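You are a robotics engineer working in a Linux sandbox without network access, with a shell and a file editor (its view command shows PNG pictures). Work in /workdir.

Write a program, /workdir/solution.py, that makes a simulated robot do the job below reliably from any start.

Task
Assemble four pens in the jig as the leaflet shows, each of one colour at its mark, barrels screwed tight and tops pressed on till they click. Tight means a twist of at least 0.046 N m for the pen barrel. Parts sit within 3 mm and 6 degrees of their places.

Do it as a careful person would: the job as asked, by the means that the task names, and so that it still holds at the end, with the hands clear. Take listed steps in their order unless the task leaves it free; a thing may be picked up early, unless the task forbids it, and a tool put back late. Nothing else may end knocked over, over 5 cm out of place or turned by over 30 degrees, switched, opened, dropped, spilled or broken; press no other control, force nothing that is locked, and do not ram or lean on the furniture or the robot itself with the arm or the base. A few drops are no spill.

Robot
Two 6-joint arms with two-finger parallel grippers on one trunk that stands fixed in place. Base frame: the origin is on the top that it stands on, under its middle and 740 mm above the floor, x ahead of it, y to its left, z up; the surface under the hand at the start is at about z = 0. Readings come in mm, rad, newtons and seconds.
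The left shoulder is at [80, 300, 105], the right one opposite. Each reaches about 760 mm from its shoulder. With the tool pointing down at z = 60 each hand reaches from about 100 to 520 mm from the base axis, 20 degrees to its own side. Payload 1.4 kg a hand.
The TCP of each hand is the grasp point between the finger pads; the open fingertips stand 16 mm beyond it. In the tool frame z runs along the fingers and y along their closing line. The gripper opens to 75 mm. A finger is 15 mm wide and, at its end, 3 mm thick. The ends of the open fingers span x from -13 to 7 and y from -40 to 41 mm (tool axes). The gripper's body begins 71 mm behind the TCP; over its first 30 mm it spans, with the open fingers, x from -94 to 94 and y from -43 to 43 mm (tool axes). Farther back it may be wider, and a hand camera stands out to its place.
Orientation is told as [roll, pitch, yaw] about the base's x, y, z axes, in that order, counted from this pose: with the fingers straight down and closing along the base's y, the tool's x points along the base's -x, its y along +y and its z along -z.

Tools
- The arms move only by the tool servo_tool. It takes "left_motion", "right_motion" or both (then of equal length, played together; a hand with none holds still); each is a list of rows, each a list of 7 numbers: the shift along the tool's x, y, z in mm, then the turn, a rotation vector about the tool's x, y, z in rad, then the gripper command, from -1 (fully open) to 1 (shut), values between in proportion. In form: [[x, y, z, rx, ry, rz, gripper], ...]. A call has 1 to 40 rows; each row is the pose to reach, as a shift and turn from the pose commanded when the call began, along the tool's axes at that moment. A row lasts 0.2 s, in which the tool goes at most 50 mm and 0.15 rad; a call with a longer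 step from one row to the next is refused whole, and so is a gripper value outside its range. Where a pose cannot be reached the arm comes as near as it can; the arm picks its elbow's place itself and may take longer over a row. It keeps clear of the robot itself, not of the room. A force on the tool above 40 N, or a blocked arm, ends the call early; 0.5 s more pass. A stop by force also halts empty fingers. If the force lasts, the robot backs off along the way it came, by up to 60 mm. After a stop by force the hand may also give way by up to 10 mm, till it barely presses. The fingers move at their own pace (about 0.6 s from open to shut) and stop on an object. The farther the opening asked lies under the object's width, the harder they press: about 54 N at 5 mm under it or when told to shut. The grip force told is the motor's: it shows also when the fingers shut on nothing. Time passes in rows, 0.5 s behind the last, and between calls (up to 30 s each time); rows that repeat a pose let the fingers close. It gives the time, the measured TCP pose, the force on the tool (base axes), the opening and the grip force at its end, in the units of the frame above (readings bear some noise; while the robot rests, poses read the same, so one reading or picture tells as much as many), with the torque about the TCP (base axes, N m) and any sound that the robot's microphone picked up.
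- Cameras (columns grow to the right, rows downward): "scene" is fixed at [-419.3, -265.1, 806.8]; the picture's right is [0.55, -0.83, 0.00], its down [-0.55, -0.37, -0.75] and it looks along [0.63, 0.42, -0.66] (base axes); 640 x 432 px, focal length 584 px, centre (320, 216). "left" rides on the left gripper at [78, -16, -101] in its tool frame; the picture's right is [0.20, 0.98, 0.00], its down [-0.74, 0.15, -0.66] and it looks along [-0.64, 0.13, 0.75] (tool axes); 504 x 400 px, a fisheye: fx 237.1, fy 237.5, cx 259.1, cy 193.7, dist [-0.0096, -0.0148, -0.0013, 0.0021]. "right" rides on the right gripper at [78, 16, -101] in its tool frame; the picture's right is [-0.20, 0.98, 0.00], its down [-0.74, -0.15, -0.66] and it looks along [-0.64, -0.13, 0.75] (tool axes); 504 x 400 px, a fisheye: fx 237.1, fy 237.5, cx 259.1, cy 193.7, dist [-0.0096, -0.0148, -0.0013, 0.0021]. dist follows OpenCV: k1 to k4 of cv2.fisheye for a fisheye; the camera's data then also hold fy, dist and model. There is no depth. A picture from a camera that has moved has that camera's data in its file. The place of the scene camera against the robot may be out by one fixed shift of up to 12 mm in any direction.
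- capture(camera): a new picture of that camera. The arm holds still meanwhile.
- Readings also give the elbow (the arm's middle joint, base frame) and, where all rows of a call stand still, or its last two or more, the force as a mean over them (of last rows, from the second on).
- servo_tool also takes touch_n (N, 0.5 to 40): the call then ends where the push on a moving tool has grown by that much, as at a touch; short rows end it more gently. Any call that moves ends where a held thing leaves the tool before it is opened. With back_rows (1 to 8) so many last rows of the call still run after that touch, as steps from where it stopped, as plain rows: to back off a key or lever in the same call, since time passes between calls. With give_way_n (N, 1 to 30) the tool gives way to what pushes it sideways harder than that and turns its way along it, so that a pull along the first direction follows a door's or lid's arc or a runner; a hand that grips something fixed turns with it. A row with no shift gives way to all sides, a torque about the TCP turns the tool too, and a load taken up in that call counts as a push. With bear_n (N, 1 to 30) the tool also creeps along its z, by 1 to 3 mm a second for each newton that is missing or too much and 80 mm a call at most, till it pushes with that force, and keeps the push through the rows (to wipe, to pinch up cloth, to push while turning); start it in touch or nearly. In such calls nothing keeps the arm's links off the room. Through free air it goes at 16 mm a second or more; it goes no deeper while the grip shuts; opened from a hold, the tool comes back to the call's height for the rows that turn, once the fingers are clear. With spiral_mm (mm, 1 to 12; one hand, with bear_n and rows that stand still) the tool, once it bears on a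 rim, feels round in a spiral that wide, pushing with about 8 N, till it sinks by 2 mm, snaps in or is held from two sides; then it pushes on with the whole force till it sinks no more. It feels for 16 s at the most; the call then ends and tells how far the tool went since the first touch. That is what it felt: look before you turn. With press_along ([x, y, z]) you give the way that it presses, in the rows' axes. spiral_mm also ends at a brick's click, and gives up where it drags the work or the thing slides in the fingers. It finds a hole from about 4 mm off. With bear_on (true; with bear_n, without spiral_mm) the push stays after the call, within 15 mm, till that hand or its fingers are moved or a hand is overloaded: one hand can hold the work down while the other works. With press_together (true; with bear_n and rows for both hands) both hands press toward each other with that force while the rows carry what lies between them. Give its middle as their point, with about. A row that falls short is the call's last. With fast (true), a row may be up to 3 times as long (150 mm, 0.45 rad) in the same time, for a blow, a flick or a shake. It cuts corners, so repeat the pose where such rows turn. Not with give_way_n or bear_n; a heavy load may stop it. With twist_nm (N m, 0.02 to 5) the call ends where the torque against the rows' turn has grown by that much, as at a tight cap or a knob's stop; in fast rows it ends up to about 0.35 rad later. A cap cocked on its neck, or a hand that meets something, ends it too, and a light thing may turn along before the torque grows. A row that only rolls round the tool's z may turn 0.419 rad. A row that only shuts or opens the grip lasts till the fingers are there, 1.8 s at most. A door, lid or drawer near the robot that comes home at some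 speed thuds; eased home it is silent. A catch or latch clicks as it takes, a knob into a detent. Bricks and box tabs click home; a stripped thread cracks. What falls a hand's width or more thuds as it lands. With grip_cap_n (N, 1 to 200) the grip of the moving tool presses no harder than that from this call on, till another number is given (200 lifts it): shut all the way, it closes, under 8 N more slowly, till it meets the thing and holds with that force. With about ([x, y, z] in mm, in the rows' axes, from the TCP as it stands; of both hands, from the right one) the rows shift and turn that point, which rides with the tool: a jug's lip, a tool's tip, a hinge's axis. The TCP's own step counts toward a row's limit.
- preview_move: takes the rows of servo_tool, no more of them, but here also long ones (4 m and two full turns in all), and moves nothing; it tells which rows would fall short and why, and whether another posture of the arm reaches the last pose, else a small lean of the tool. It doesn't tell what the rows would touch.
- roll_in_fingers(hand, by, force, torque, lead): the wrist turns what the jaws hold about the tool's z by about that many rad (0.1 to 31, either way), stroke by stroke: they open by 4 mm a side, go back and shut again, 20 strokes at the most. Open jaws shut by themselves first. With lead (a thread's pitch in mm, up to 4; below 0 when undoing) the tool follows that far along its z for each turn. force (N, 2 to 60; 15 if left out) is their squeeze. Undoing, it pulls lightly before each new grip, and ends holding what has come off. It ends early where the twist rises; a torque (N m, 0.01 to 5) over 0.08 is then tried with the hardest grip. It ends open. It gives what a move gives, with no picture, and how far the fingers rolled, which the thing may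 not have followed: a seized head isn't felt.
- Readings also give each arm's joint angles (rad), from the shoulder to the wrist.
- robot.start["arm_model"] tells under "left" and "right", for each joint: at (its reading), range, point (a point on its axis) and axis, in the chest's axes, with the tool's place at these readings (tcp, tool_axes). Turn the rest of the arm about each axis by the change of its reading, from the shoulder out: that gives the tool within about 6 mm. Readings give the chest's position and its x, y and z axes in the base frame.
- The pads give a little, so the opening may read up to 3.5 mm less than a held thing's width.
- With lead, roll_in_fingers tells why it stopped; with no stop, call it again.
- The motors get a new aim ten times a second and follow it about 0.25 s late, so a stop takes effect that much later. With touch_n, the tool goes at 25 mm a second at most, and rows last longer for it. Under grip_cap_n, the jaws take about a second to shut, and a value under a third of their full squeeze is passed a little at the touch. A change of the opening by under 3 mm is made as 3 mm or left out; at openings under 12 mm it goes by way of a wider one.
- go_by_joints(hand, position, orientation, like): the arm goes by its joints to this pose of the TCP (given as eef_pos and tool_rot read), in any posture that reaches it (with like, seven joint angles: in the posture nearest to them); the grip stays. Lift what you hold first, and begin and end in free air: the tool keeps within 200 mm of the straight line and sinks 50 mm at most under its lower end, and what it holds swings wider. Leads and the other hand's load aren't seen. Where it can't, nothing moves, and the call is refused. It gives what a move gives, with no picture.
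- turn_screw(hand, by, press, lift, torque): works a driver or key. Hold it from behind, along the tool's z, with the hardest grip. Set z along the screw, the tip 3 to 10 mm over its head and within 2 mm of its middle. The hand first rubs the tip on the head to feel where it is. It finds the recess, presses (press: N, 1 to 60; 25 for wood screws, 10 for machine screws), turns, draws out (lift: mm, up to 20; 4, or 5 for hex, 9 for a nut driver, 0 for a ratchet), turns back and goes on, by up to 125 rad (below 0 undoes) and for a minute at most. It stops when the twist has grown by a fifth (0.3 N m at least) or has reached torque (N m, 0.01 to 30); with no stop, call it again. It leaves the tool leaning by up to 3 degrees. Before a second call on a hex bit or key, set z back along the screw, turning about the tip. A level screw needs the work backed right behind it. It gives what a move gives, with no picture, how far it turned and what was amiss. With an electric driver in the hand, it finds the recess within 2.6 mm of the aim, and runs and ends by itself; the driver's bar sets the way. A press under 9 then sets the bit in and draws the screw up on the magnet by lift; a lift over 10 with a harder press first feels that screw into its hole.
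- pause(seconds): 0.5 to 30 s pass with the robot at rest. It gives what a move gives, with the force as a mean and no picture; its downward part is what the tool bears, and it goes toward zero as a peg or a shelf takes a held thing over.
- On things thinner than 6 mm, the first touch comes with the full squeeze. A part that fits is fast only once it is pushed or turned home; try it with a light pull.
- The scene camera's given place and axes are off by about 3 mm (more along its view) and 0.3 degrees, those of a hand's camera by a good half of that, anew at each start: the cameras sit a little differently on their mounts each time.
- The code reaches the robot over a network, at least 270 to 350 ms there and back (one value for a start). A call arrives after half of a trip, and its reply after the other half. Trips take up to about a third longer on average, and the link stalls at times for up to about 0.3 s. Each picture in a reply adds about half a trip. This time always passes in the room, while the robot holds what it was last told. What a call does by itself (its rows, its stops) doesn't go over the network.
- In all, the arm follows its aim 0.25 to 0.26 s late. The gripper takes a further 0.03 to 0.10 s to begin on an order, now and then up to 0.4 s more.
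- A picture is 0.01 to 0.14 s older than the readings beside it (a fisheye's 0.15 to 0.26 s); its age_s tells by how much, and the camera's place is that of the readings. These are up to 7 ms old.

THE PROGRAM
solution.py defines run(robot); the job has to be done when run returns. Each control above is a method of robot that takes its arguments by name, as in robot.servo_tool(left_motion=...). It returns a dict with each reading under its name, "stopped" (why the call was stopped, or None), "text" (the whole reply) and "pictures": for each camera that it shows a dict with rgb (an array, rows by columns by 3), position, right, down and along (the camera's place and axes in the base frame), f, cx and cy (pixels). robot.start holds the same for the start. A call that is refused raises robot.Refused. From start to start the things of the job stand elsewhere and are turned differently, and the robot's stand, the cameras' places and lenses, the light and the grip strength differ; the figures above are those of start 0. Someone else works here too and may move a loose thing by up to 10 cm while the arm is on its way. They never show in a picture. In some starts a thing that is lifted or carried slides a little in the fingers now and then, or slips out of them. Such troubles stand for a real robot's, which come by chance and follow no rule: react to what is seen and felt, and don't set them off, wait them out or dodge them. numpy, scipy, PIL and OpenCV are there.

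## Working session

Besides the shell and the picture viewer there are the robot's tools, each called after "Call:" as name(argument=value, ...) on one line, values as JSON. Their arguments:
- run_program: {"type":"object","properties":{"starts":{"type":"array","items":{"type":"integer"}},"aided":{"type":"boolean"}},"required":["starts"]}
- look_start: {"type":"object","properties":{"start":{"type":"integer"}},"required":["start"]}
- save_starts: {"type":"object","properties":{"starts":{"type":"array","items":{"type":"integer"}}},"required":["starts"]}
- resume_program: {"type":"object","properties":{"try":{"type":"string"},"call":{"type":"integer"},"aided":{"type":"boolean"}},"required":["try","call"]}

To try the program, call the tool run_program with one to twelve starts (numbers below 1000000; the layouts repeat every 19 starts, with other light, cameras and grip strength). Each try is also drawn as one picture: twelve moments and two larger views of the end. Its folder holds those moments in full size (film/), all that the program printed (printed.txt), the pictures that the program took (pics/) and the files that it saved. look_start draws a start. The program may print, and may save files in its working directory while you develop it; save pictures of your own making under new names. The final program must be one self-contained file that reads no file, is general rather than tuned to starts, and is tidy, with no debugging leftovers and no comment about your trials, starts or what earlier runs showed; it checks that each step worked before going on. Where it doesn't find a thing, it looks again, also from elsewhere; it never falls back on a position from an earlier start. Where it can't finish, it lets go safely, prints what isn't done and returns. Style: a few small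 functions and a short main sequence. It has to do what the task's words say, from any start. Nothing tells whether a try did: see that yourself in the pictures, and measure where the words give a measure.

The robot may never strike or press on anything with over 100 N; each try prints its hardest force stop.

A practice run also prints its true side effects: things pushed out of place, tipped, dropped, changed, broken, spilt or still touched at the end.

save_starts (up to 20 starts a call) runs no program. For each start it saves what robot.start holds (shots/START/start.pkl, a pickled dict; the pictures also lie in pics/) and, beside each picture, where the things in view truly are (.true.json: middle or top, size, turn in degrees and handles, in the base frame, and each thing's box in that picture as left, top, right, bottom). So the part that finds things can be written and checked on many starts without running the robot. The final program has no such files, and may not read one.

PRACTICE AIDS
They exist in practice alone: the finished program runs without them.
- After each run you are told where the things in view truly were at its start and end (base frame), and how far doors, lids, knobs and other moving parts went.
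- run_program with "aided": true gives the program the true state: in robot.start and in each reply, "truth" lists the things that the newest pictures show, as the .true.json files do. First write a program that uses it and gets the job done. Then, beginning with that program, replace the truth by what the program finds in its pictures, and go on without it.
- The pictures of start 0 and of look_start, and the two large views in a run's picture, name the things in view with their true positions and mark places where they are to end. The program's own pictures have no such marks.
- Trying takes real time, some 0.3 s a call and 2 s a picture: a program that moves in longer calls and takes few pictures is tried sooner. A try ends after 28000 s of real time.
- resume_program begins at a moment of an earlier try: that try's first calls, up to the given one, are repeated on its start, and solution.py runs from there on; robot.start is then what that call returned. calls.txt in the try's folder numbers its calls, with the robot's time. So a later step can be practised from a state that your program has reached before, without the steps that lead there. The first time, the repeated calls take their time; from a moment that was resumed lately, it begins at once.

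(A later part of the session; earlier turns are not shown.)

```bash
cd /workdir/dev; cat src/5_job.py
```

```text
# ---------------------------------------------------------------- the job

# pinch, nose (the end that goes in first): heights on the part. width, squeeze: of the grasp.
# summit (of the pen so far), mouth (what the nose goes into), seat (the part's foot when in): heights over the table.
# slack: the difference in height that tells in from out. symmetry: the turn after which the part fits again.
# headings: of the hand at the rack, turned inward; the best first.
Recipe = namedtuple("Recipe", "pinch nose width squeeze summit mouth seat slack symmetry headings")
RECIPES = {
    "grip": Recipe(42, 0, 12.5, 25, 34, 34, 4, 5, np.pi / 3, (0.6, 1.65, -0.45)),
    "refill": Recipe(86, 0, 4.7, 20, 64, 64, 18, 5, 0.01, (0.5, 0, 1, -0.3, -0.5)),
    "barrel": Recipe(59, 0, 12.8, 25, 116, 64, 59, 2.7, 0.01, (0.7, 1.2, 0.2, 1.7)),
    "top": Recipe(41.5, 22, 12.0, 50, 126, 126, 96.5, 3.5, 2 * np.pi, (1.22, 1.57, 1.92)),
}
HOVER = 14  # of a part's foot over its pen, on arrival
AJAR = 36  # the fingers' opening round a part
STEEP = 1.0  # the hand's lean with a part that it has taken up from lying
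SCREWED_SEAT = 56
TIGHT = 0.055  # N m more than a free turn takes; the task asks for 0.046


def turned(pose, hold, heading, symmetry):
    """A part's pose, turned by whole symmetries till the hand that holds it points nearest to heading."""
    now = bearing(-(pose @ inv(hold))[:3, 0])
    return pose @ frame(turn=Z * symmetry * np.round(wrap(heading - now) / symmetry))


def on_axis(bench, colour, height):
    """An upright pose on a pen's axis, turned as the parts are to be. Only a refill's free end is a guide."""
    socket = bench.socket(colour)
    guide = [socket, *(part.pose for part in bench.pens[colour] if part.kind != "refill" or height > 90)][-1]
    return upright(apply(guide, Z * (height - guide[2, 3])), bearing(socket[:, 1]))


def is_steep(hold):
    return -hold[2, 2] < np.cos(STEEP - 0.12)


def carrying(bench, arm, part, height, hold=None):
    """The tool's pose that puts the held part's nose on its pen's axis at some height."""
    recipe, place = RECIPES[part.kind], on_axis(bench, part.colour, height)
    hold = arm.hold if hold is None else hold
    share, symmetry = (0.6, 0.01) if is_steep(hold) else (1, recipe.symmetry)
    return turned(place, hold, share * arm.heading(place), symmetry) @ frame(-Z * recipe.nose) @ inv(hold)


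def plan_grasps(bench, part):
    """Arms, each with a pose on the part from which it reaches the pen too; the nearest and least leaning first."""
    recipe, start = RECIPES[part.kind], upright(part.point(0), bearing(part.pose[:, 0]))

    def gets_away(arm, grasp):
        return arm.margin(arm.raised(grasp, bench.clearance(arm) + recipe.pinch - 10)) > 0.03

    def choices(arm, heading):
        for tilt in np.arange(0.1, 0.85, 0.04):
            hold = PINCH @ inv(attitude(heading * (part.kind == "top"), tilt)) @ frame(-Z * recipe.pinch)
            grasp = turned(start, hold, heading, recipe.symmetry) @ inv(hold)
            end = carrying(bench, arm, part, recipe.summit + recipe.nose + HOVER, hold)
            cramp = max(0.09 - min(map(arm.margin, (grasp, frame(35 * Z) @ grasp, end))), 0)
            if cramp < 0.05 and bench.has_room(grasp, AJAR, part) and gets_away(arm, grasp):
                far = max(norm(pose[:2, 3] - arm.pivots[0, :2]) for pose in (grasp, end))
                yield tilt + far / 500 + 20 * cramp, frame(-apply(start, Z * recipe.pinch)) @ grasp
                if not cramp:
                    return

    plans = []
    for arm, (rank, inward) in itertools.product(bench.arms, enumerate(recipe.headings)):
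        if start[1, 3] * arm.outward > -CROSSING:
            best = sorted(choices(arm, -arm.outward * inward), key=first)[:1]
            plans += [(cost + 0.15 * rank, arm, grasp) for cost, grasp in best]
    if not plans:
        raise Trouble("it is out of reach")
    return [plan[1:] for plan in sorted(plans, key=first)]


def approach(bench, arm, part, grasp, pinch, opening=AJAR):
    """Brings the open fingers round a part. grasp is the tool's pose about the point to pinch."""
    def goal():
        return frame(part.point(pinch)) @ grasp

    seated = part in bench.pens[part.colour]
    loose = [] if seated else [play_at_rest(part, 1)]
    slack = np.array((2.5, 1.5, 2.5) if lies(part) else (1.7, 0.35, 1.5))
    arm.opening = opening
    bench.go(arm, arm.raised(goal(), goal()[2, 3] + 35))
    for tries in range(11):
        bench.look([arm, bench.other(arm)] if seated else [arm], part.colour, loose)
        if bench.support[part] < 5:
            part.missing = not seated
            raise Trouble("it is not where it was seen")
        if (abs(apply(inv(arm.pose), goal()[:3, 3])) < slack + tries ** 2 / 200).all():
            return
        arm.settle(arm.line(goal(), 6))
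    raise Trouble("the hand does not come to rest at it")


def check_hold(arm, part):
    if abs(arm.width - RECIPES[part.kind].width) > 2:
        part.missing, arm.held = arm.held is part, None
        raise Trouble("it is not in the fingers")


def take(arm, part, force):
    """Shuts the fingers on a part; on a top softly at first, as a knock from one finger would turn its clip."""
    arm.hold = inv(arm.pose) @ part.pose
    arm.hold[1, 3] -= apply(arm.hold, Z * RECIPES[part.kind].pinch)[1]
    if part.kind == "top":
        arm.grip(RECIPES["top"].width + 5)
        arm.grip(0, 3.5)
    arm.grip(0, force)
    check_hold(arm, part)


def let_go(arm):
    arm.grip(AJAR)
    arm.held = None
    arm.lift(30, 8)


def at_thread(bench, part):
    """Whether a barrel is down at its grip. Lifted far from there, it might take the grip along."""
    return part.kind == "barrel" and bench.at_pen(part) and part.point(0)[2] < RECIPES["barrel"].mouth + 15


def draw_out(bench, arm, part):
    """Lifts a held part straight out of its rack or its pen."""
    if not bench.at_pen(part):
        arm.lift(36, 6)
    elif not at_thread(bench, part):
        arm.lift(RECIPES[part.kind].summit + HOVER - part.point(0)[2], 5)


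def pick(bench, part, attempt):
    """Takes a part from its rack, or from a pen where it sits badly; returns the arm that holds it."""
    recipe, plans = RECIPES[part.kind], plan_grasps(bench, part)
    arm, grasp = plans[attempt % len(plans)]
    approach(bench, arm, part, grasp, recipe.pinch)
    take(arm, part, recipe.squeeze)
    arm.held = part
    draw_out(bench, arm, part)
    check_hold(arm, part)
    return arm


def nose(arm, part):
    return apply(arm.pose @ arm.hold, Z * RECIPES[part.kind].nose)


def line_up(bench, arm, part, mouth):
    """Hovers the held part's nose just over what it goes into, at that height."""
    def miss():
        return norm((nose(arm, part) - on_axis(bench, part.colour, mouth)[:3, 3])[:2])

    for tries in range(6):
        for _ in range(3):
            arm.settle(arm.line(carrying(bench, arm, part, mouth + 6), 8))
            if miss() < 1.1:
                break
        check_hold(arm, part)
        bench.look([arm, bench.other(arm)], part.colour)
        if miss() < 1.4 + 0.3 * tries:
            return
    raise Trouble("the hand does not come to rest over its pen")


def lower(bench, arm, part, height, pace, **manner):
    """Moves the nose along the pen's axis toward a height; returns the height that it gets to."""
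    arm.move(arm.line(carrying(bench, arm, part, height), pace), **manner)
    check_hold(arm, part)
    return nose(arm, part)[2]


def feel(bench, arm, part, height):
    """Rubs the nose round on the rim that it bears on, out and back in a spiral, so that it can drop in."""
    pose, steps = carrying(bench, arm, part, height) @ arm.hold, np.arange(61)
    shifts = np.interp(steps, (0, 36, 60), (0.3, 2.5, 0)) * np.exp(1j * steps * np.pi / 4)
    twists = 0.2 * np.sin(steps * np.pi / 10)
    arm.move(arm.through(frame((shift.real, shift.imag, 0)) @ pose @ frame(turn=Z * twist) @ inv(arm.hold)
                         for shift, twist in zip(shifts, twists)), shake=0.8)


def enter(bench, arm, part, mouth):
    """Eases the nose into what lies at a height, and tells whether it went in."""
    def sinks():
        return lower(bench, arm, part, mouth - 9, 1.5) < mouth - RECIPES[part.kind].slack

    line_up(bench, arm, part, mouth)
    if not sinks():
        feel(bench, arm, part, mouth - 6)
        return sinks()
    return True


def lead_in(bench, arm, part):
    """Brings a barrel down over the refill, or a top's clip down beside the barrel."""
    recipe = RECIPES[part.kind]
    if part.kind == "barrel":
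        if not enter(bench, arm, part, recipe.summit):
            raise Trouble("it does not go over the refill")
        lower(bench, arm, part, recipe.mouth + 14, 4)
    if part.kind == "top":
        aside = frame(2 * -part.pose[:3, 1] * (1, 1, 0))
        arm.settle(arm.line(aside @ carrying(bench, arm, part, recipe.mouth + recipe.nose + 6)))
        arm.move(arm.line(aside @ carrying(bench, arm, part, recipe.mouth + 8), 3))


def slide_home(bench, arm, part):
    """Slides a part down to its seat, jiggling it; a grip is twisted till its hexagon takes."""
    recipe = RECIPES[part.kind]
    bottom = recipe.seat + recipe.nose
    if recipe.mouth > bottom + 24:
        lower(bench, arm, part, bottom + 14, 4)
    lower(bench, arm, part, bottom - 4, 1.5, shake=0.6, rest=6)
    if is_steep(arm.hold):
        return True
    for angle in (0, 0.1, -0.1, 0.25, -0.25, 0.5, -0.5) if part.kind == "grip" else ():
        if nose(arm, part)[2] > bottom + 3:
            pose = carrying(bench, arm, part, bottom - 4) @ arm.hold @ frame(turn=Z * angle) @ inv(arm.hold)
            arm.move(arm.line(pose, swing=0.03), shake=1, rest=10)
    return click(bench, arm, part) if part.kind == "top" else nose(arm, part)[2] < bottom + recipe.slack


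def set_upright(bench, arm, top):
    """Brings a gripped top, and with it the pen, over the middle of the socket, which has some play."""
    socket = bench.socket(top.colour)
    goal = upright(apply(socket, Z * RECIPES["top"].seat), bearing(socket[:, 1])) @ inv(arm.hold)
    for _ in range(4):
        arm.settle(arm.line(goal))
        if norm((arm.pose - goal)[:2, 3]) < 0.7:
            return


def click(bench, arm, top):
    """Presses a top harder and harder till it is heard to snap in."""
    posture = arm.joints
    for force in (14, 22, 28, 34, 38):
        arm.press(posture, force)
        if "snap" in arm.heard:
            break
    arm.press(posture, 0)
    if "snap" in arm.heard:
        set_upright(bench, arm, top)
    return "snap" in arm.heard


def insert(bench, arm, part):
    recipe, far = RECIPES[part.kind], not at_thread(bench, part)
    if far:
        bench.go(arm, carrying(bench, arm, part, recipe.summit + recipe.nose + HOVER))
        check_hold(arm, part)
    bench.stand_by(bench.other(arm), on_axis(bench, part.colour, recipe.summit))
    bench.look([arm, bench.other(arm)], part.colour)
    if far:
        lead_in(bench, arm, part)
    for _ in range(3):
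        if enter(bench, arm, part, recipe.mouth) and slide_home(bench, arm, part):
            return let_go(arm)
        lower(bench, arm, part, recipe.mouth + 7, 3)
    raise Trouble("it does not go in")


def sits(bench, part):
    """Whether a part is seen to sit in its pen. One that stands too high is noted as loose there."""
    recipe, pen = RECIPES[part.kind], bench.pens[part.colour]
    if part not in pen and bench.at_pen(part) and not bench.holder(part):
        bench.seat(part, recipe.seat)
        bench.look(bench.by_distance(part.pose), part.colour)
        score, rise = max((match(bench.views, part, frame(up * Z) @ part.pose, bench.bodies), up)
                          for up in range(0, 24, 2))
        snapped = any("snap" in arm.heard for arm in bench.arms)
        if not (snapped if part.kind == "top" else score > 0.3 and rise < recipe.slack):
            bench.unseat(part, rise)
    return part in pen


def add(bench, part, attempt):
    if part.missing:
        search(bench, part)
    if not sits(bench, part):
        for arm in bench.arms:
            arm.heard = ""
        insert(bench, bench.holder(part) or (pick_up if lies(part) else pick)(bench, part, attempt), part)
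        if not sits(bench, part):
            raise Trouble("it does not sit right")


def screw(bench, barrel, attempt):
    """Turns a barrel down in strokes, till the fingers slip on it at more than the twist that is asked.

    The first strokes tell what a free turn takes; if it may be tight already, they are made with open fingers."""
    socket, idle = bench.socket(barrel.colour), 4 * (attempt > 0)

    def grasp(roll, height):
        return frame(apply(socket, Z * height)) @ attitude(arm.heading(socket) + roll, tilt) @ inv(PINCH)

    for tilt, arm in itertools.product(np.arange(0, 0.4, 0.04), bench.by_distance(socket)):
        if arm.margin(grasp(0, 109)) > 0.07:
            break
    bench.park(bench.other(arm))
    approach(bench, arm, barrel, attitude(arm.heading(socket), tilt) @ inv(PINCH), 50)
    twists = []
    for stroke in range(-idle, 16):
        arm.roll(grasp(1.45, 109), 0.26, 32)
        squeeze = np.interp(stroke, (6, 7, 12), (28, 42, 54))
        twists.append(arm.roll(grasp(-1.45, 106), 0.2, 32 * (stroke < 0), squeeze))
        spare = np.interp(stroke, (8, 13), (0.03, 0))
        tight = stroke >= 8 and np.mean(twists[-3:]) - np.median(twists[:5]) > TIGHT + spare
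        if tight:
            break
    arm.roll(grasp(0, 109), 0.26, AJAR)
    bench.seat(barrel, SCREWED_SEAT)
    if not tight:
        raise Trouble("it does not get tight")


def cap(bench, top, attempt):
    """Fits a top; as the push leaves the pen leaning, takes it again lightly and sets it upright."""
    add(bench, top, attempt)
    plans = plan_grasps(bench, top)
    arm, grasp = plans[attempt // 2 % len(plans)]
    bench.stand_by(bench.other(arm), top.pose)
    approach(bench, arm, top, grasp, RECIPES["top"].pinch)
    take(arm, top, 15)
    set_upright(bench, arm, top)
    let_go(arm)
    bench.look([arm, bench.other(arm)], top.colour)
    place = apply(bench.socket(top.colour), Z * top.point(30)[2])
    if norm((top.point(30) - place)[:2]) > 1.6 + 0.15 * attempt:
        raise Trouble("its pen leans")


def back_off(bench):
    """After trouble, draws a held part out of its pen and lets go of anything else in the fingers."""
    for arm in bench.arms:
        if arm.held:
            arm.held.pose = arm.pose @ arm.hold
            with suppress(Trouble):
                check_hold(arm, arm.held)
        if not arm.opening and (not arm.held or at_thread(bench, arm.held) or "snap" in arm.heard):
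            let_go(arm)
        elif arm.held:
            draw_out(bench, arm, arm.held)


def put_back(bench, arm, place):
    """Sets the held part down, in its rack or on the table."""
    try:
        bench.go(arm, frame(40 * Z) @ place @ inv(arm.hold))
        for _ in range(2):
            bench.look([arm], arm.held.colour)
            arm.settle(arm.line(frame(36 * Z) @ place @ inv(arm.hold)))
        arm.move(arm.line(place @ inv(arm.hold), 1.5), shake=1, rest=8)
    finally:
        arm.held.pose = place
        let_go(arm)


# ---------------------------------------------------------------- fallen parts

FINGERTIP = frame(15.5 * Z)
CAMERA = block((5, 96), (-36, 36), (-125, -80))
TRUNK = rod(45, 0, 300)
LEAFLET = Solid([(x, y, z) for x, z in ((200, 0), (340, 300), (340, 0)) for y in (-999, 999)])  # from the jig
WORK_AREA = (220, 300)  # each way from the jig
SWEEP = [np.array([x, y, 0]) for x in (-70, 90) for y in (-240, -80, 80, 240)]


def lies(part):
    return part.pose[2, 2] < 0.7


def waist(part):
    """The height on a part of the middle of its colour."""
    heights = part.solids[0].points[:, 2]
    return (heights.min() + heights.max()) / 2


def on_side(point, direction, height):
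    """A lying pose with a part's given height at a point; its x points down."""
    return frame(point, Z * direction) @ frame(turn=Y * np.pi / 2) @ frame(-Z * height)


def play_at_rest(part, scale):
    if lies(part):
        return play_of([part], part.pose @ frame(Z * waist(part)), [scale] * 3, [scale / 50, scale / 50, 0])
    return play_of([part], part.pose, (scale / 2, scale / 2, scale - 1), (0.01, 0.01, 0))


def stray_poses(view, part, bodies):
    """How a part would stand or lie, on the table or a rack, to make a patch that no known body explains."""
    mask = (view.labels == COLOURS.index(part.colour)).astype(np.uint8)
    for body in bodies:
        for solid in (s for s in body.solids if s.dark and body.colour == part.colour):
            cv2.fillConvexPoly(mask, cv2.convexHull(view.project(apply(body.pose, solid.points)).astype(np.int32)), 0)
    _, numbers, stats, _ = cv2.connectedComponentsWithStats(cv2.morphologyEx(mask, cv2.MORPH_OPEN, np.ones((3, 3))))
    _, foot, height = ROWS[part.kind]
    for k, floor in itertools.product(np.flatnonzero((stats[:, 4] > 40) & (stats[:, 4] < 2000)), (0, 30)):
        pixels = np.argwhere(numbers == k)[:, ::-1]
        yield upright(view.drop(pixels, floor + height).mean(0) + Z * (foot - height), bearing(part.pose[:, 0]))
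        points = view.drop(pixels, floor + RECIPES[part.kind].width / 2)
        yield on_side(points.mean(0), bearing(np.linalg.eigh(np.cov(points.T))[1][:, -1]), waist(part))


def glint(view, part):
    """How much a view's brightness varies across where a part's bare nose would be."""
    across = np.cross(part.pose[:3, 2], part.point(0) - view.pose[:3, 3])
    nose_length, radius = part.solids[0].points[:, 2].min(), 0.4 * RECIPES[part.kind].width + 1
    points = apply(part.pose, np.outer(np.linspace(0.2, 0.8, 12) * nose_length, Z))
    pixels = view.project(points[:, None] + np.outer(np.linspace(-radius, radius, 13), across / norm(across)))
    return np.median(map_coordinates(view.ink, pixels.T[::-1], order=1, mode="nearest").std(0))


def spot(bench, views, part):
    """The likeness and pose of a missing part, as some views bear them out best.

    Which way round it lies shows in a grip's tapered outline and in the others' bright noses."""
    def settled(pose):
        stray = Body(part.kind, part.colour, part.solids, pose)
        freedom = play_at_rest(stray, 3)
        align(views, [stray], [stray, *bench.bodies], freedom)
        support = fit(views, [stray], [stray, *bench.bodies], [freedom])[stray]
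        score = np.mean(sorted(match([view], part, stray.pose, bench.bodies) for view in views)[-2:])
        cue = support / 500 if part.kind == "grip" else np.mean([glint(view, stray) for view in views[-2:]]) / 330
        return score, cue, stray

    guesses = [on_axis(bench, part.colour, RECIPES[part.kind].seat + rise) for rise in (0, 8, 16)]
    guesses += [pose for pose in stray_poses(views[-1], part, bench.bodies)
                if (abs(apply(pose, Z * waist(part)) - bench.middle)[:2] < WORK_AREA).all()]
    guesses.sort(key=lambda pose: match(views[-1:], part, pose, bench.bodies))
    best = max(map(settled, guesses[-5:]), key=first)
    if lies(best[2]):
        best = max(best, settled(best[2].pose @ frame(2 * waist(part) * Z, np.pi * X)), key=lambda way: sum(way[:2]))
    return best[0], best[2].pose


def look_down(bench, part, point):
    """A view from over a place on the table."""
    place = frame(np.clip(point, (170, -340, 0), (340, 340, 0)))
    arm = bench.by_distance(place)[0]
    arm.opening = OPEN
    bench.go(arm, arm.raised(place @ attitude(0.6 * arm.heading(place), 0), bench.clearance(arm)))
    bench.look([arm], part.colour)
    return bench.views[0]


def search(bench, part):
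    """Looks over the table for a missing part, from where it was last known outward."""
    for point in [part.point(0), *sorted(SWEEP + bench.middle, key=lambda point: norm(point - part.point(0)))]:
        views = [look_down(bench, part, point)]
        score, pose = spot(bench, views, part)
        if score > 0.4:
            views += [look_down(bench, part, apply(pose, Z * waist(part)) + Y * side) for side in (35, -35)]
            score, pose = spot(bench, views, part)
            if score > 0.55:
                part.pose, part.missing = pose, False
                return
    raise Trouble("it is nowhere to be seen")


def table_hold(part, tilt, back=0):
    """A lying part's pose in a hand whose fingertips touch the table. A tilt below 0 turns the hand round."""
    recipe = RECIPES[part.kind]
    tip = (recipe.width / 2 - 6 * abs(np.cos(tilt)), 0, recipe.pinch * (1 - back))
    return FINGERTIP @ inv(frame(tip) @ attitude(np.pi * (tilt < 0), tilt))


def can_take(bench, arm, part, tool):
    """Whether a hand can come down to a pose at a lying part."""
    hand = Body("hand", "black", hand_shape(RECIPES[part.kind].width + 8) + [CAMERA], frame(4 * Z) @ tool)
    around = [Body("fixture", "black", [TRUNK], np.eye(4)), Body("fixture", "black", [LEAFLET], frame(bench.middle))]
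    return (tool[1, 3] * arm.outward > -CROSSING and arm.margin(tool) > 0.06
            and all(hand.gap(body) > 1 + 4 * (body.kind in RECIPES) for body in around + bench.landmarks
                    if body is not part)
            and arm.margin(arm.raised(tool, bench.clearance(arm) + 60)) > 0.03)


def clear_place(bench, arm, part, hold):
    """Where a hand can lay a part down behind the jig so that it can be taken steeply."""
    recipe = RECIPES[part.kind]
    for depth, angle, side, taker in itertools.product((110, 85, 135), (1.05, 1.25), (0, 50, -50), bench.arms):
        place = on_side(bench.middle + (depth, side, recipe.width / 2), angle * taker.outward, recipe.pinch)
        laid = Body(part.kind, part.colour, part.solids, place)
        if (can_take(bench, arm, part, place @ inv(hold))
                and can_take(bench, taker, part, place @ inv(table_hold(part, STEEP)))
                and all(laid.gap(body) > 10 for body in bench.landmarks if body is not part)):
            return place
    raise Trouble("there is no room to lay it down")


def grab(bench, arm, part, tool, hold):
    """Takes a lying part with the fingertips on the table."""
    recipe = RECIPES[part.kind]
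    above = frame((recipe.width + 4) * Z - part.point(recipe.pinch)) @ tool
    approach(bench, arm, part, above, recipe.pinch, recipe.width + 8)
    arm.lift(-recipe.width - 9, 2)
    part.pose = frame_of(part.point(0), (tool @ hold)[:3, :3].T)
    take(arm, part, recipe.squeeze)
    arm.held = part
    arm.lift(45, 6)
    check_hold(arm, part)


def ways_to_take(bench, part, holds):
    """Arms that can get a lying part into one of some holds, each with the tool's pose; it may lean sideways."""
    for lean, hold, arm in itertools.product((0, 0.3, -0.3), holds, bench.by_distance(part.pose)):
        tool = part.pose @ frame(turn=Z * lean) @ inv(hold)
        if can_take(bench, arm, part, tool):
            yield arm, tool, hold


def shift(bench, part):
    """Moves a lying part to a clear place."""
    holds = [table_hold(part, tilt * side, back)
             for back in (0.3, 0.5, 0, 0.7) for tilt in (1.57, 1.3, 1.85, 1.0, 2.15) for side in (1, -1)]
    for arm, tool, hold in ways_to_take(bench, part, holds):
        try:
            place = clear_place(bench, arm, part, hold)
        except Trouble:
            continue
        grab(bench, arm, part, tool, hold)
        return put_back(bench, arm, place)


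def pick_up(bench, part, attempt):
    """Takes up a lying part so that it can be stood in its pen; returns the arm that holds it."""
    if part.kind == "top":
        raise Trouble("it has fallen over, and its clip cannot be set from there")
    steep = [table_hold(part, STEEP)]
    if not any(ways_to_take(bench, part, steep)):
        shift(bench, part)
    for arm, tool, hold in ways_to_take(bench, part, steep):
        grab(bench, arm, part, tool, hold)
        return arm
    raise Trouble("it lies where the fingers cannot get at it")


# ---------------------------------------------------------------- the sequence

def persist(step, bench, part):
    """Tries a step a few times and tells whether it worked."""
    place = part.pose
    for attempt in range(6):
        try:
            step(bench, part, attempt)
            return True
        except Trouble as trouble:
            print(f"{part}: {trouble}")
            with suppress(Trouble):
                back_off(bench)
    if arm := bench.holder(part):
        with suppress(Trouble):
            put_back(bench, arm, clear_place(bench, arm, part, arm.hold) if is_steep(arm.hold) else place)
    return False


def assemble(bench):
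    """The leaflet's steps, each for all four pens. Returns the pens that got stuck, with the step."""
    stuck = {}
    for step, kind in (add, "grip"), (add, "refill"), (add, "barrel"), (screw, "barrel"), (cap, "top"):
        rack = bench.rows[kind][0].pose
        for colour in sorted(COLOURS, key=lambda colour: -norm((bench.socket(colour) - rack)[:2, 3])):
            if colour not in stuck and not persist(step, bench, bench.part(kind, colour)):
                stuck[colour] = f"{'tightening' if step is screw else 'fitting'} its {kind}"
    return stuck


def run(robot):
    bench = Bench(robot)
    try:
        bench.survey()
        stuck = assemble(bench)
    except Trouble as trouble:
        stuck = dict.fromkeys(COLOURS, f"the start: {trouble}")
    for arm in bench.arms:
        arm.opening = OPEN
        with suppress(Trouble):
            bench.park(arm)
    for colour, step in stuck.items():
        print(f"Not done: the {colour} pen, from {step}")
    if not stuck:
        print("All four pens are assembled.")
```

```bash
cd /workdir; cat dev/hook.py dev/exp_fall2.py dev/exp_watch.py; ls runs/033_start1; cat runs/033_start1/printed.txt | head -60
```

```text
import sys, pickle, copy, time, glob
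np.set_printoptions(suppress=True, linewidth=200, precision=2)
LOG = []
_print = print
TRACE = open('trace.txt', 'w')
BRIEF = []
def print(*a, **k):
    _print(*a, file=TRACE, flush=True)
    t = ' '.join(map(str, a))
    if not t.startswith((' ', 'PICK', 'INSERT', 'SCREW', 'SEARCH', 'TIMES')) or t.startswith('   STOP'): BRIEF.append(f"{BASE[0] + len(CALLS)}:{t[:60]}") if not (BRIEF and BRIEF[-1].endswith(t[:60])) else 0
CALLS = []
BASE = [0]
TIMES = {}
T0 = time.time()
def snap(bench, tag, views=None):
    views = views or bench.views
    LOG.append(dict(tag=tag, time=bench.arms[0].reply.get('time'), call=BASE[0] + len(CALLS),
        views=[dict(picture=v.picture, pose=v.pose.copy(), hand=v.hand.pose.copy(), width=v.width if hasattr(v,'width') else 75, side=v.arm.side, joints=v.joints, truth=getattr(v,'truth',None)) for v in views],
        bodies=[(k, b.kind, b.colour, b.pose.copy()) for k, row in bench.rows.items() for b in row],
        pens={c: [p.kind for p in pen] for c, pen in bench.pens.items()}, wobbles={c: [(f.twists, f.amount.copy()) for f in fs] for c, fs in bench.wobbles.items()},
        arms=[dict({k: copy.deepcopy(v) for k, v in vars(a).items() if k not in ('robot', 'held', 'reply')}, held=str(a.held)) for a in bench.arms]))
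def revive(robot, run, k):
    e = pickle.load(open(sorted(glob.glob(f'/workdir/runs/{run}*/log.pkl'))[-1], 'rb'))['log'][k]
    b = Bench.__new__(Bench); b.rows = {}; BASE[0] = e['call']
    for row, kind, c, p in e['bodies']:
        b.rows.setdefault(row, []).append(Body(kind, c, FIXTURES[row] if kind == 'fixture' else SHAPES[kind], p))
    b.pens = {c: [b.part(kind, c) for kind in pen] for c, pen in e['pens'].items()}
    b.wobbles = {}
    for c, fs in e['wobbles'].items():
        b.wobbles[c] = [Freedom(m, f[0].T) for m, f in zip((b.pens[c], b.pens[c][-1:]), fs)]
        for w, f in zip(b.wobbles[c], fs): w.amount = f[1]
    b.arms = []
    for d in e['arms']:
        a = Arm.__new__(Arm); vars(a).update(d); a.robot = robot; a.reply = {}
        a.held = next((x for x in b.bodies if str(x) == d['held']), None); b.arms.append(a)
    return b
class Spy:
    def __init__(s, robot): s.r = robot; s.start = robot.start; s.Refused = robot.Refused; s.last = None; s.t = robot.start.get('time', 0)
    def __getattr__(s, name):
        def call(**kw):
            t = time.time()
            d = getattr(s.r, name)(**kw); s.last = d
            T = TIMES.setdefault(name, [0, 0., 0]); T[0] += 1; T[1] += time.time() - t; T[2] += len(kw.get('left_motion', kw.get('right_motion', [])))
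            CALLS.append((name, kw, {k: v for k, v in d.items() if k != 'pictures'}))
            if d.get('stopped'): print('   STOP', name, d['stopped'])
            extra = [l for l in d.get('text', '').split('\n') if any(w in l.lower() for w in ('sound', 'heard', 'short', 'slip', 'left the'))]
            if extra: print('   TEXT', BASE[0] + len(CALLS), extra)
            return d
        return call
_view = Arm.view
def view_(s):
    v = _view(s); v.width = s.width; v.truth = s.robot.last.get('truth'); return v
Arm.view = view_
_centre = Bench.centre
def centre_(s, views):
    _centre(s, views); snap(s, 'survey', views)
    for k, row in s.rows.items():
        print(' ', k, row[0].pose[:2, 3], np.degrees(bearing(row[0].pose[:, 0])).round(1), [b.colour for b in row[1:]],
              np.degrees([bearing(b.pose[:, 0]) for b in row[1:]]) % 60 if k == 'grip' else '')
    for v in views: print(' ', v.arm.side, 1000 * (v.arm.inverse(v.hand.pose, v.joints) - v.joints))
    for a in s.arms: print(' mount', (a.mount - a.nominal_mount)[:3, 3])
Bench.centre = centre_
def dump():
    print('TIMES', TIMES, 'total', time.time() - T0, 'cpu', time.process_time())
    _print('; '.join(BRIEF)[:900], '| real %.0f' % (time.time() - T0))
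    pickle.dump(dict(log=LOG, calls=CALLS), open('log.pkl', 'wb'))

STATE = dict(part=None, step='')
def truth_of(bench, part):
    T = [t for v in bench.views for t in (v.truth or []) if part.kind in t['name']]
    if T:
        t = min(T, key=lambda t: norm(np.array(t['centre']) - part.point({'grip': 30, 'refill': 49, 'barrel': 35, 'top': 27}[part.kind]) + (11, -2, 0)))
        return t['centre'], t['yaw'], t['tilt'], t['foot_top_z']
_look = Bench.look
def look_(s, arms, *a, **k):
    r = _look(s, arms, *a, **k); part = STATE['part']; snap(s, f"{STATE['step']} {part}"); arm = arms[0]
    msg = f"  look {len(LOG) - 1} call {LOG[-1]['call']} sup {s.support.get(part, 0):.0f}/{sum(s.support.values()):.0f}"
    if arm.held is part and part:
        rc = RECIPES[part.kind]; m = on_axis(s, part.colour, rc.mouth)[:3, 3]
        msg += f" miss {nose(arm, part) - m} lean {part.pose[:2, 2]} hold {apply(inv(PINCH) @ arm.hold, Z * rc.pinch)} {arm.hold[:2, 2]} pen {(m - s.socket(part.colour)[:3, 3])[:2]} foot {part.point(0)[2]:.1f}"
    elif part:
        msg += f" miss {apply(inv(arm.pose @ PINCH), part.point(RECIPES[part.kind].pinch))} foot {part.point(0)[2]:.1f} lean {part.pose[:2, 2]} off {(1000 * arm.offset).round()} sock {(part.point(40) - s.socket(part.colour)[:3, 3])[:2] if s.at_pen(part) else ''}"
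    if part and truth_of(s, part): msg += f" TRUE {truth_of(s, part)}"
    print(msg); return r
Bench.look = look_
def trace(name, before=None, after=None, owner=None):
    f = getattr(owner, name) if owner else globals()[name]
    def g(*a, **k):
        if before: before(*a, **k)
        r = f(*a, **k)
        if after: after(r, *a, **k)
        return r
    if owner: setattr(owner, name, g)
    else: globals()[name] = g
def begin(step):
    def f(bench, *a, **k):
        part = next((x for x in a if isinstance(x, Body)), None) or bench.pens[a[0]][2]
        STATE.update(part=part, step=step); print(f"{step.upper()} {part} call {BASE[0] + len(CALLS)} robot {CALLS[-1][2].get('time') if CALLS else 0} real {time.time() - T0:.0f}", flush=True)
    return f
for name in ('pick', 'insert', 'screw'): trace(name, begin(name))
trace('set_upright', lambda *a: print('  UPRIGHT'))
trace('feel', after=lambda r, bench, arm, part, *a: print('  FEEL', nose(arm, part)))
_match = match
def match(views, part, pose, bodies):
    r = _match(views, part, pose, bodies)
    if sys._getframe(2).f_code.co_name == 'sits': MATCH.append(r)
    if len(MATCH) == 12: print('  match', np.array(MATCH)); MATCH.clear()
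    return r
MATCH = []
trace('plan_grasps', after=lambda R, *a: print('  plan', [(r[0].side, int(np.degrees(np.arccos(-r[1][2, 2]))), int(np.degrees(bearing(-r[1][:3, 0])))) for r in R]))
trace('lower', after=lambda r, bench, arm, part, height, *a, **k: print(f"  lower {height} got {r:.1f} off {(nose(arm, part) - on_axis(bench, part.colour, height)[:3, 3])[:2]} F {arm.reply[arm.side + '_wrist_force']} w {arm.width}"))
trace('settle', after=lambda r, arm, *a, **k: print('    settle', (arm.pose - arm.aimed_pose)[:3, 3], 1000 * (arm.joints - arm.aim)), owner=Arm)
trace('roll', after=lambda r, arm, pose, swing, opening, *a: print('    roll', opening, a, round(r, 3), (arm.pose - arm.aimed_pose)[:3, 3], (1000 * (arm.joints - arm.aim)).round(), arm.width, arm.reply[arm.side + '_gripper_force']), owner=Arm)
trace('press', after=lambda r, arm, q, F: print('    press', F, arm.reply[arm.side + '_wrist_force'], (1000 * (arm.joints - q)).round(), arm.heard), owner=Arm)
trace('grip', after=lambda r, arm, *a: print('    grip', a, arm.width, arm.reply[arm.side + '_gripper_force']), owner=Arm)
def post_mortem(bench):
    part = STATE['part']
    r = bench.arms[0].robot
    for cam in ('scene', 'left', 'right'):
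        d = r.capture(camera=cam)
        cv2.imwrite(f'trouble_{BASE[0] + len(CALLS)}_{cam}.png', d['pictures'][cam]['rgb'][..., ::-1])
        print('  truth', cam, [(t['name'], t['centre'], t['yaw'], t['tilt']) for t in d.get('truth') or [] if part.kind in t['name']])
    snap(bench, f'trouble {part}')
trace('back_off', post_mortem)
_run = run
def run(robot):
    try: _run(Spy(robot))
    except Exception as e:
        import traceback; traceback.print_exc(file=TRACE); print('CRASH', repr(e))
    finally: dump()
RNG = [None]
TO_DROP = []
def drop_on_way(bench, arm, part, rng):
    recipe = RECIPES[part.kind]
    pose = carrying(bench, arm, part, recipe.summit + recipe.nose + HOVER)
    other = bench.other(arm)
    if (other.aimed_pose[1, 3] - pose[1, 3]) * other.outward < ROOM - 15:
        bench.stand_by(other, frame((280, *pose[1:3, 3])))
    h = bench.clearance(arm)
    arm.move(arm.arc(arm.raised(arm.aimed_pose, h)), rest=1)
    path = arm.lead(arm.arc(arm.raised(pose, h)))
    k = int(rng.integers(1, max(len(path), 2)))
    poses = [arm.forward(j)[0] for j in path[:k + 2]]
    rows = [np.r_[s[:3, 3], turn_of(s), 1 if i < k - 1 else 0.3].tolist() for i, s in enumerate(inv(arm.command) @ p for p in poses)]
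    arm.read(arm.robot.servo_tool(**{arm.side + "_motion": rows}))
    arm.resync()
    arm.grip(0, 25)
    d = arm.robot.capture(camera='scene')
    print('DROP', part, arm.pose[:3, 3].round())
    print('   truth', [(t['centre'], t['yaw'], t['tilt']) for t in d.get('truth') or [] if part.kind in t['name']])
_insert = insert
def insert(bench, arm, part):
    if part in TO_DROP:
        TO_DROP.remove(part)
        mode = RNG[0].choice(['rack', 'pen', 'pen', 'way'])
        if mode == 'way': drop_on_way(bench, arm, part, RNG[0])
        else:
            recipe = RECIPES[part.kind]
            if mode == 'pen':
                bench.go(arm, carrying(bench, arm, part, recipe.summit + recipe.nose + HOVER))
                if RNG[0].random() < 0.5:
                    bench.stand_by(bench.other(arm), on_axis(bench, part.colour, recipe.summit))
                    bench.look([arm, bench.other(arm)], part.colour); lead_in(bench, arm, part); line_up(bench, arm, part, recipe.mouth); mode = 'mouth'
            arm.grip(26); arm.lift(40, 8); arm.grip(0, 25)
            d = arm.robot.capture(camera='scene')
            print('DROP', mode, part)
            print('   truth', [(t['centre'], t['yaw'], t['tilt']) for t in d.get('truth') or [] if part.kind in t['name']])
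        raise Trouble('let fall')
    return _insert(bench, arm, part)
def pose_text(part, p):
    return f"{apply(p, Z * {'grip': 30, 'refill': 49, 'barrel': 35, 'top': 27}[part.kind]).round(1)} dir {np.degrees(bearing(p[:, 2])):.0f} tilt {np.degrees(np.arccos(p[2, 2])):.0f}"
for name in ('search', 'pick_up', 'put_back'): trace(name, begin(name) if name != 'put_back' else lambda b, a, p: print('  PUT', a.side, pose_text(a.held, p)))
trace('spot', after=lambda r, b, views, part: print('  spot', len(views), round(r[0], 2), pose_text(part, r[1])))
trace('grab', lambda b, a, p, t, h: print('  GRAB', a.side, np.degrees(np.arccos(-h[2, 2])).round(), h[:3, 3], pose_text(p, p.pose)),
      lambda r, b, a, p, t, h: print('  held', a.hold[:3, 3], a.width))
trace('lift', after=lambda r, a, h, *k: print('    lift', h, (a.pose @ FINGERTIP)[:3, 3], (a.pose - a.aimed_pose)[:3, 3], a.reply[a.side + '_wrist_force']), owner=Arm)
def experiment(robot):
    seed = int(abs(robot.start['left_eef_pos'][0]) * 1000 + abs(robot.start['right_eef_pos'][2]) * 77)
    RNG[0] = rng = np.random.default_rng(seed)
    bench = Bench(robot); bench.survey()
    colours = [str(c) for c in rng.permutation(COLOURS)]
    kinds = ['grip', 'refill', 'barrel']
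    for n, kind in enumerate(kinds):
        for k in kinds[:n]:
            if bench.part(k, colours[0]) not in bench.pens[colours[0]]: persist(add, bench, bench.part(k, colours[0]))
        part = bench.part(kind, colours[0]); TO_DROP.append(part)
        ok = persist(add, bench, part)
        print('OK' if ok else 'FAILED', part)
        if not ok: colours.pop(0)
    if ok and persist(screw, bench, part):
        part = bench.part('top', colours[0]); TO_DROP.append(part)
        print('OK' if persist(cap, bench, part) else 'FAILED', part)
    for arm in bench.arms:
        arm.opening = OPEN; bench.park(arm)
_run = experiment
def pose_text(part, p):
    return f"{apply(p, Z * {'grip': 30, 'refill': 49, 'barrel': 35, 'top': 27}[part.kind]).round(1)} dir {np.degrees(bearing(p[:, 2])):.0f} tilt {np.degrees(np.arccos(p[2, 2])):.0f}"
for name in ('search', 'pick_up', 'put_back'): trace(name, begin(name) if name != 'put_back' else lambda b, a, p: print('  PUT', a.side, pose_text(a.held, p)))
trace('spot', after=lambda r, b, views, part: print('  spot', len(views), round(r[0], 2), pose_text(part, r[1])))
trace('grab', lambda b, a, p, t, h: print('  GRAB', a.side, np.degrees(np.arccos(-h[2, 2])).round(), h[:3, 3], pose_text(p, p.pose)),
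      lambda r, b, a, p, t, h: print('  held', a.hold[:3, 3], a.width))
trace('lift', after=lambda r, a, h, *k: print('    lift', h, (a.pose @ FINGERTIP)[:3, 3], (a.pose - a.aimed_pose)[:3, 3], a.reply[a.side + '_wrist_force']), owner=Arm)
calls.txt
film
film.png
log.pkl
pics
printed.txt
solution.py
trace.txt
trouble_102_scene.png
trouble_103_left.png
trouble_104_right.png
trouble_107_scene.png
trouble_108_left.png
trouble_109_right.png
trouble_112_scene.png
trouble_113_left.png
trouble_114_right.png
trouble_117_scene.png
trouble_118_left.png
trouble_119_right.png
trouble_125_scene.png
trouble_126_left.png
trouble_127_right.png
trouble_129_scene.png
trouble_130_left.png
trouble_131_right.png
trouble_133_scene.png
trouble_134_left.png
trouble_135_right.png
trouble_137_scene.png
trouble_138_left.png
trouble_139_right.png
trouble_141_scene.png
trouble_142_left.png
trouble_143_right.png
trouble_145_scene.png
trouble_146_left.png
trouble_147_right.png
trouble_149_scene.png
trouble_150_left.png
trouble_151_right.png
trouble_153_scene.png
trouble_154_left.png
trouble_155_right.png
trouble_157_scene.png
trouble_158_left.png
trouble_159_right.png
trouble_161_scene.png
trouble_162_left.png
trouble_163_right.png
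trouble_165_scene.png
trouble_166_left.png
trouble_167_right.png
trouble_169_scene.png
trouble_170_left.png
trouble_171_right.png
trouble_173_scene.png
trouble_174_left.png
trouble_175_right.png
trouble_177_scene.png
trouble_178_left.png
trouble_179_right.png
trouble_181_scene.png
trouble_182_left.png
trouble_183_right.png
trouble_185_scene.png
trouble_186_left.png
trouble_187_right.png
trouble_189_scene.png
trouble_190_left.png
trouble_191_right.png
trouble_193_scene.png
trouble_194_left.png
trouble_195_right.png
trouble_197_scene.png
trouble_198_left.png
trouble_199_right.png
trouble_201_scene.png
trouble_202_left.png
trouble_203_right.png
trouble_205_scene.png
trouble_206_left.png
trouble_207_right.png
trouble_209_scene.png
trouble_210_left.png
trouble_211_right.png
trouble_213_scene.png
trouble_214_left.png
trouble_215_right.png
trouble_217_scene.png
trouble_218_left.png
trouble_219_right.png
trouble_221_scene.png
trouble_222_left.png
trouble_223_right.png
trouble_225_scene.png
trouble_226_left.png
trouble_227_right.png
trouble_229_scene.png
trouble_230_left.png
trouble_231_right.png
trouble_233_scene.png
trouble_234_left.png
trouble_235_right.png
trouble_252_scene.png
trouble_253_left.png
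trouble_254_right.png
trouble_314_scene.png
trouble_315_left.png
trouble_316_right.png
trouble_31_scene.png
trouble_32_left.png
trouble_33_right.png
trouble_97_scene.png
trouble_98_left.png
trouble_99_right.png
30:DROP rack red grip; 30:red grip: let fall; 96:red grip: the left arm did not get through: out of reach; 123:FAILED red grip; 124:black grip: the left arm did not get through: out of reach; 148:black refill: the left arm did not get through: out of reach; 171:FAILED black refill; 172:blue grip: the left arm did not get through: out of reach; 196:blue refill: the left arm did not get through: out of reach; 220:blue barrel: the left arm did not get through: out of reach; 232:blue barrel: the right arm did not get through: out of reach; 251:DROP rack blue barrel; 251:blue barrel: let fall; 313:blue barrel: it is nowhere to be seen; 316:FAILED blue barrel | real 543
```

```bash
cd /workdir; grep -n -i "out of reach\|TROUBLE\|drop" runs/033_start1/trace.txt | head -30; wc -l runs/033_start1/trace.txt runs/033_start1/calls.txt
```

```text
28:DROP rack red grip
76:   TEXT 96 ['left hand out of reach, approached as far as the arm can: row 14 (row 14: the arm would meet the other arm; short by 1.0 mm and 0.052 rad)']
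77:red grip: the left arm did not get through: out of reach
81:   TEXT 100 ['left hand out of reach, approached as far as the arm can: row 1 (row 1: the arm would meet the other arm; short by 12.0 mm and 0.017 rad)']
83:   TEXT 101 ['left hand out of reach, approached as far as the arm can: row 1 (row 1: the arm would meet the other arm; short by 23.0 mm and 0.035 rad)']
84:red grip: the left arm did not get through: out of reach
88:   TEXT 105 ['left hand out of reach, approached as far as the arm can: row 1 (row 1: the arm would meet the other arm; short by 15.0 mm and 0.017 rad)']
90:   TEXT 106 ['left hand out of reach, approached as far as the arm can: row 1 (row 1: the arm would meet the other arm; short by 23.0 mm and 0.035 rad)']
91:red grip: the left arm did not get through: out of reach
95:   TEXT 110 ['left hand out of reach, approached as far as the arm can: row 1 (row 1: the arm would meet the other arm; short by 14.0 mm and 0.017 rad)']
97:   TEXT 111 ['left hand out of reach, approached as far as the arm can: row 1 (row 1: the arm would meet the other arm; short by 23.0 mm and 0.035 rad)']
98:red grip: the left arm did not get through: out of reach
102:   TEXT 115 ['left hand out of reach, approached as far as the arm can: row 1 (row 1: the arm would meet the other arm; short by 14.0 mm and 0.017 rad)']
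104:   TEXT 116 ['left hand out of reach, approached as far as the arm can: row 1 (row 1: the arm would meet the other arm; short by 24.0 mm and 0.035 rad)']
105:red grip: the left arm did not get through: out of reach
109:   TEXT 120 ['left hand out of reach, approached as far as the arm can: row 1 (row 1: the arm would meet the other arm; short by 14.0 mm and 0.017 rad)']
111:   TEXT 121 ['left hand out of reach, approached as far as the arm can: row 1 (row 1: the arm would meet the other arm; short by 24.0 mm and 0.035 rad)']
113:   TEXT 123 ['left hand out of reach, approached as far as the arm can: row 1 (row 1: the arm would meet the other arm; short by 16.0 mm and 0.017 rad)']
117:   TEXT 124 ['left hand out of reach, approached as far as the arm can: row 1 (row 1: the arm would meet the other arm; short by 20.0 mm and 0.017 rad)']
118:black grip: the left arm did not get through: out of reach
124:   TEXT 128 ['left hand out of reach, approached as far as the arm can: row 1 (row 1: the arm would meet the other arm; short by 20.0 mm and 0.017 rad)']
125:black grip: the left arm did not get through: out of reach
131:   TEXT 132 ['left hand out of reach, approached as far as the arm can: row 1 (row 1: the arm would meet the other arm; short by 22.0 mm and 0.017 rad)']
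132:black grip: the left arm did not get through: out of reach
138:   TEXT 136 ['left hand out of reach, approached as far as the arm can: row 1 (row 1: the arm would meet the other arm; short by 19.0 mm and 0.017 rad)']
139:black grip: the left arm did not get through: out of reach
145:   TEXT 140 ['left hand out of reach, approached as far as the arm can: row 1 (row 1: the arm would meet the other arm; short by 20.0 mm and 0.017 rad)']
146:black grip: the left arm did not get through: out of reach
152:   TEXT 144 ['left hand out of reach, approached as far as the arm can: row 1 (row 1: the arm would meet the other arm; short by 21.0 mm and 0.017 rad)']
153:black grip: the left arm did not get through: out of reach
  377 runs/033_start1/trace.txt
  319 runs/033_start1/calls.txt
  696 total
```

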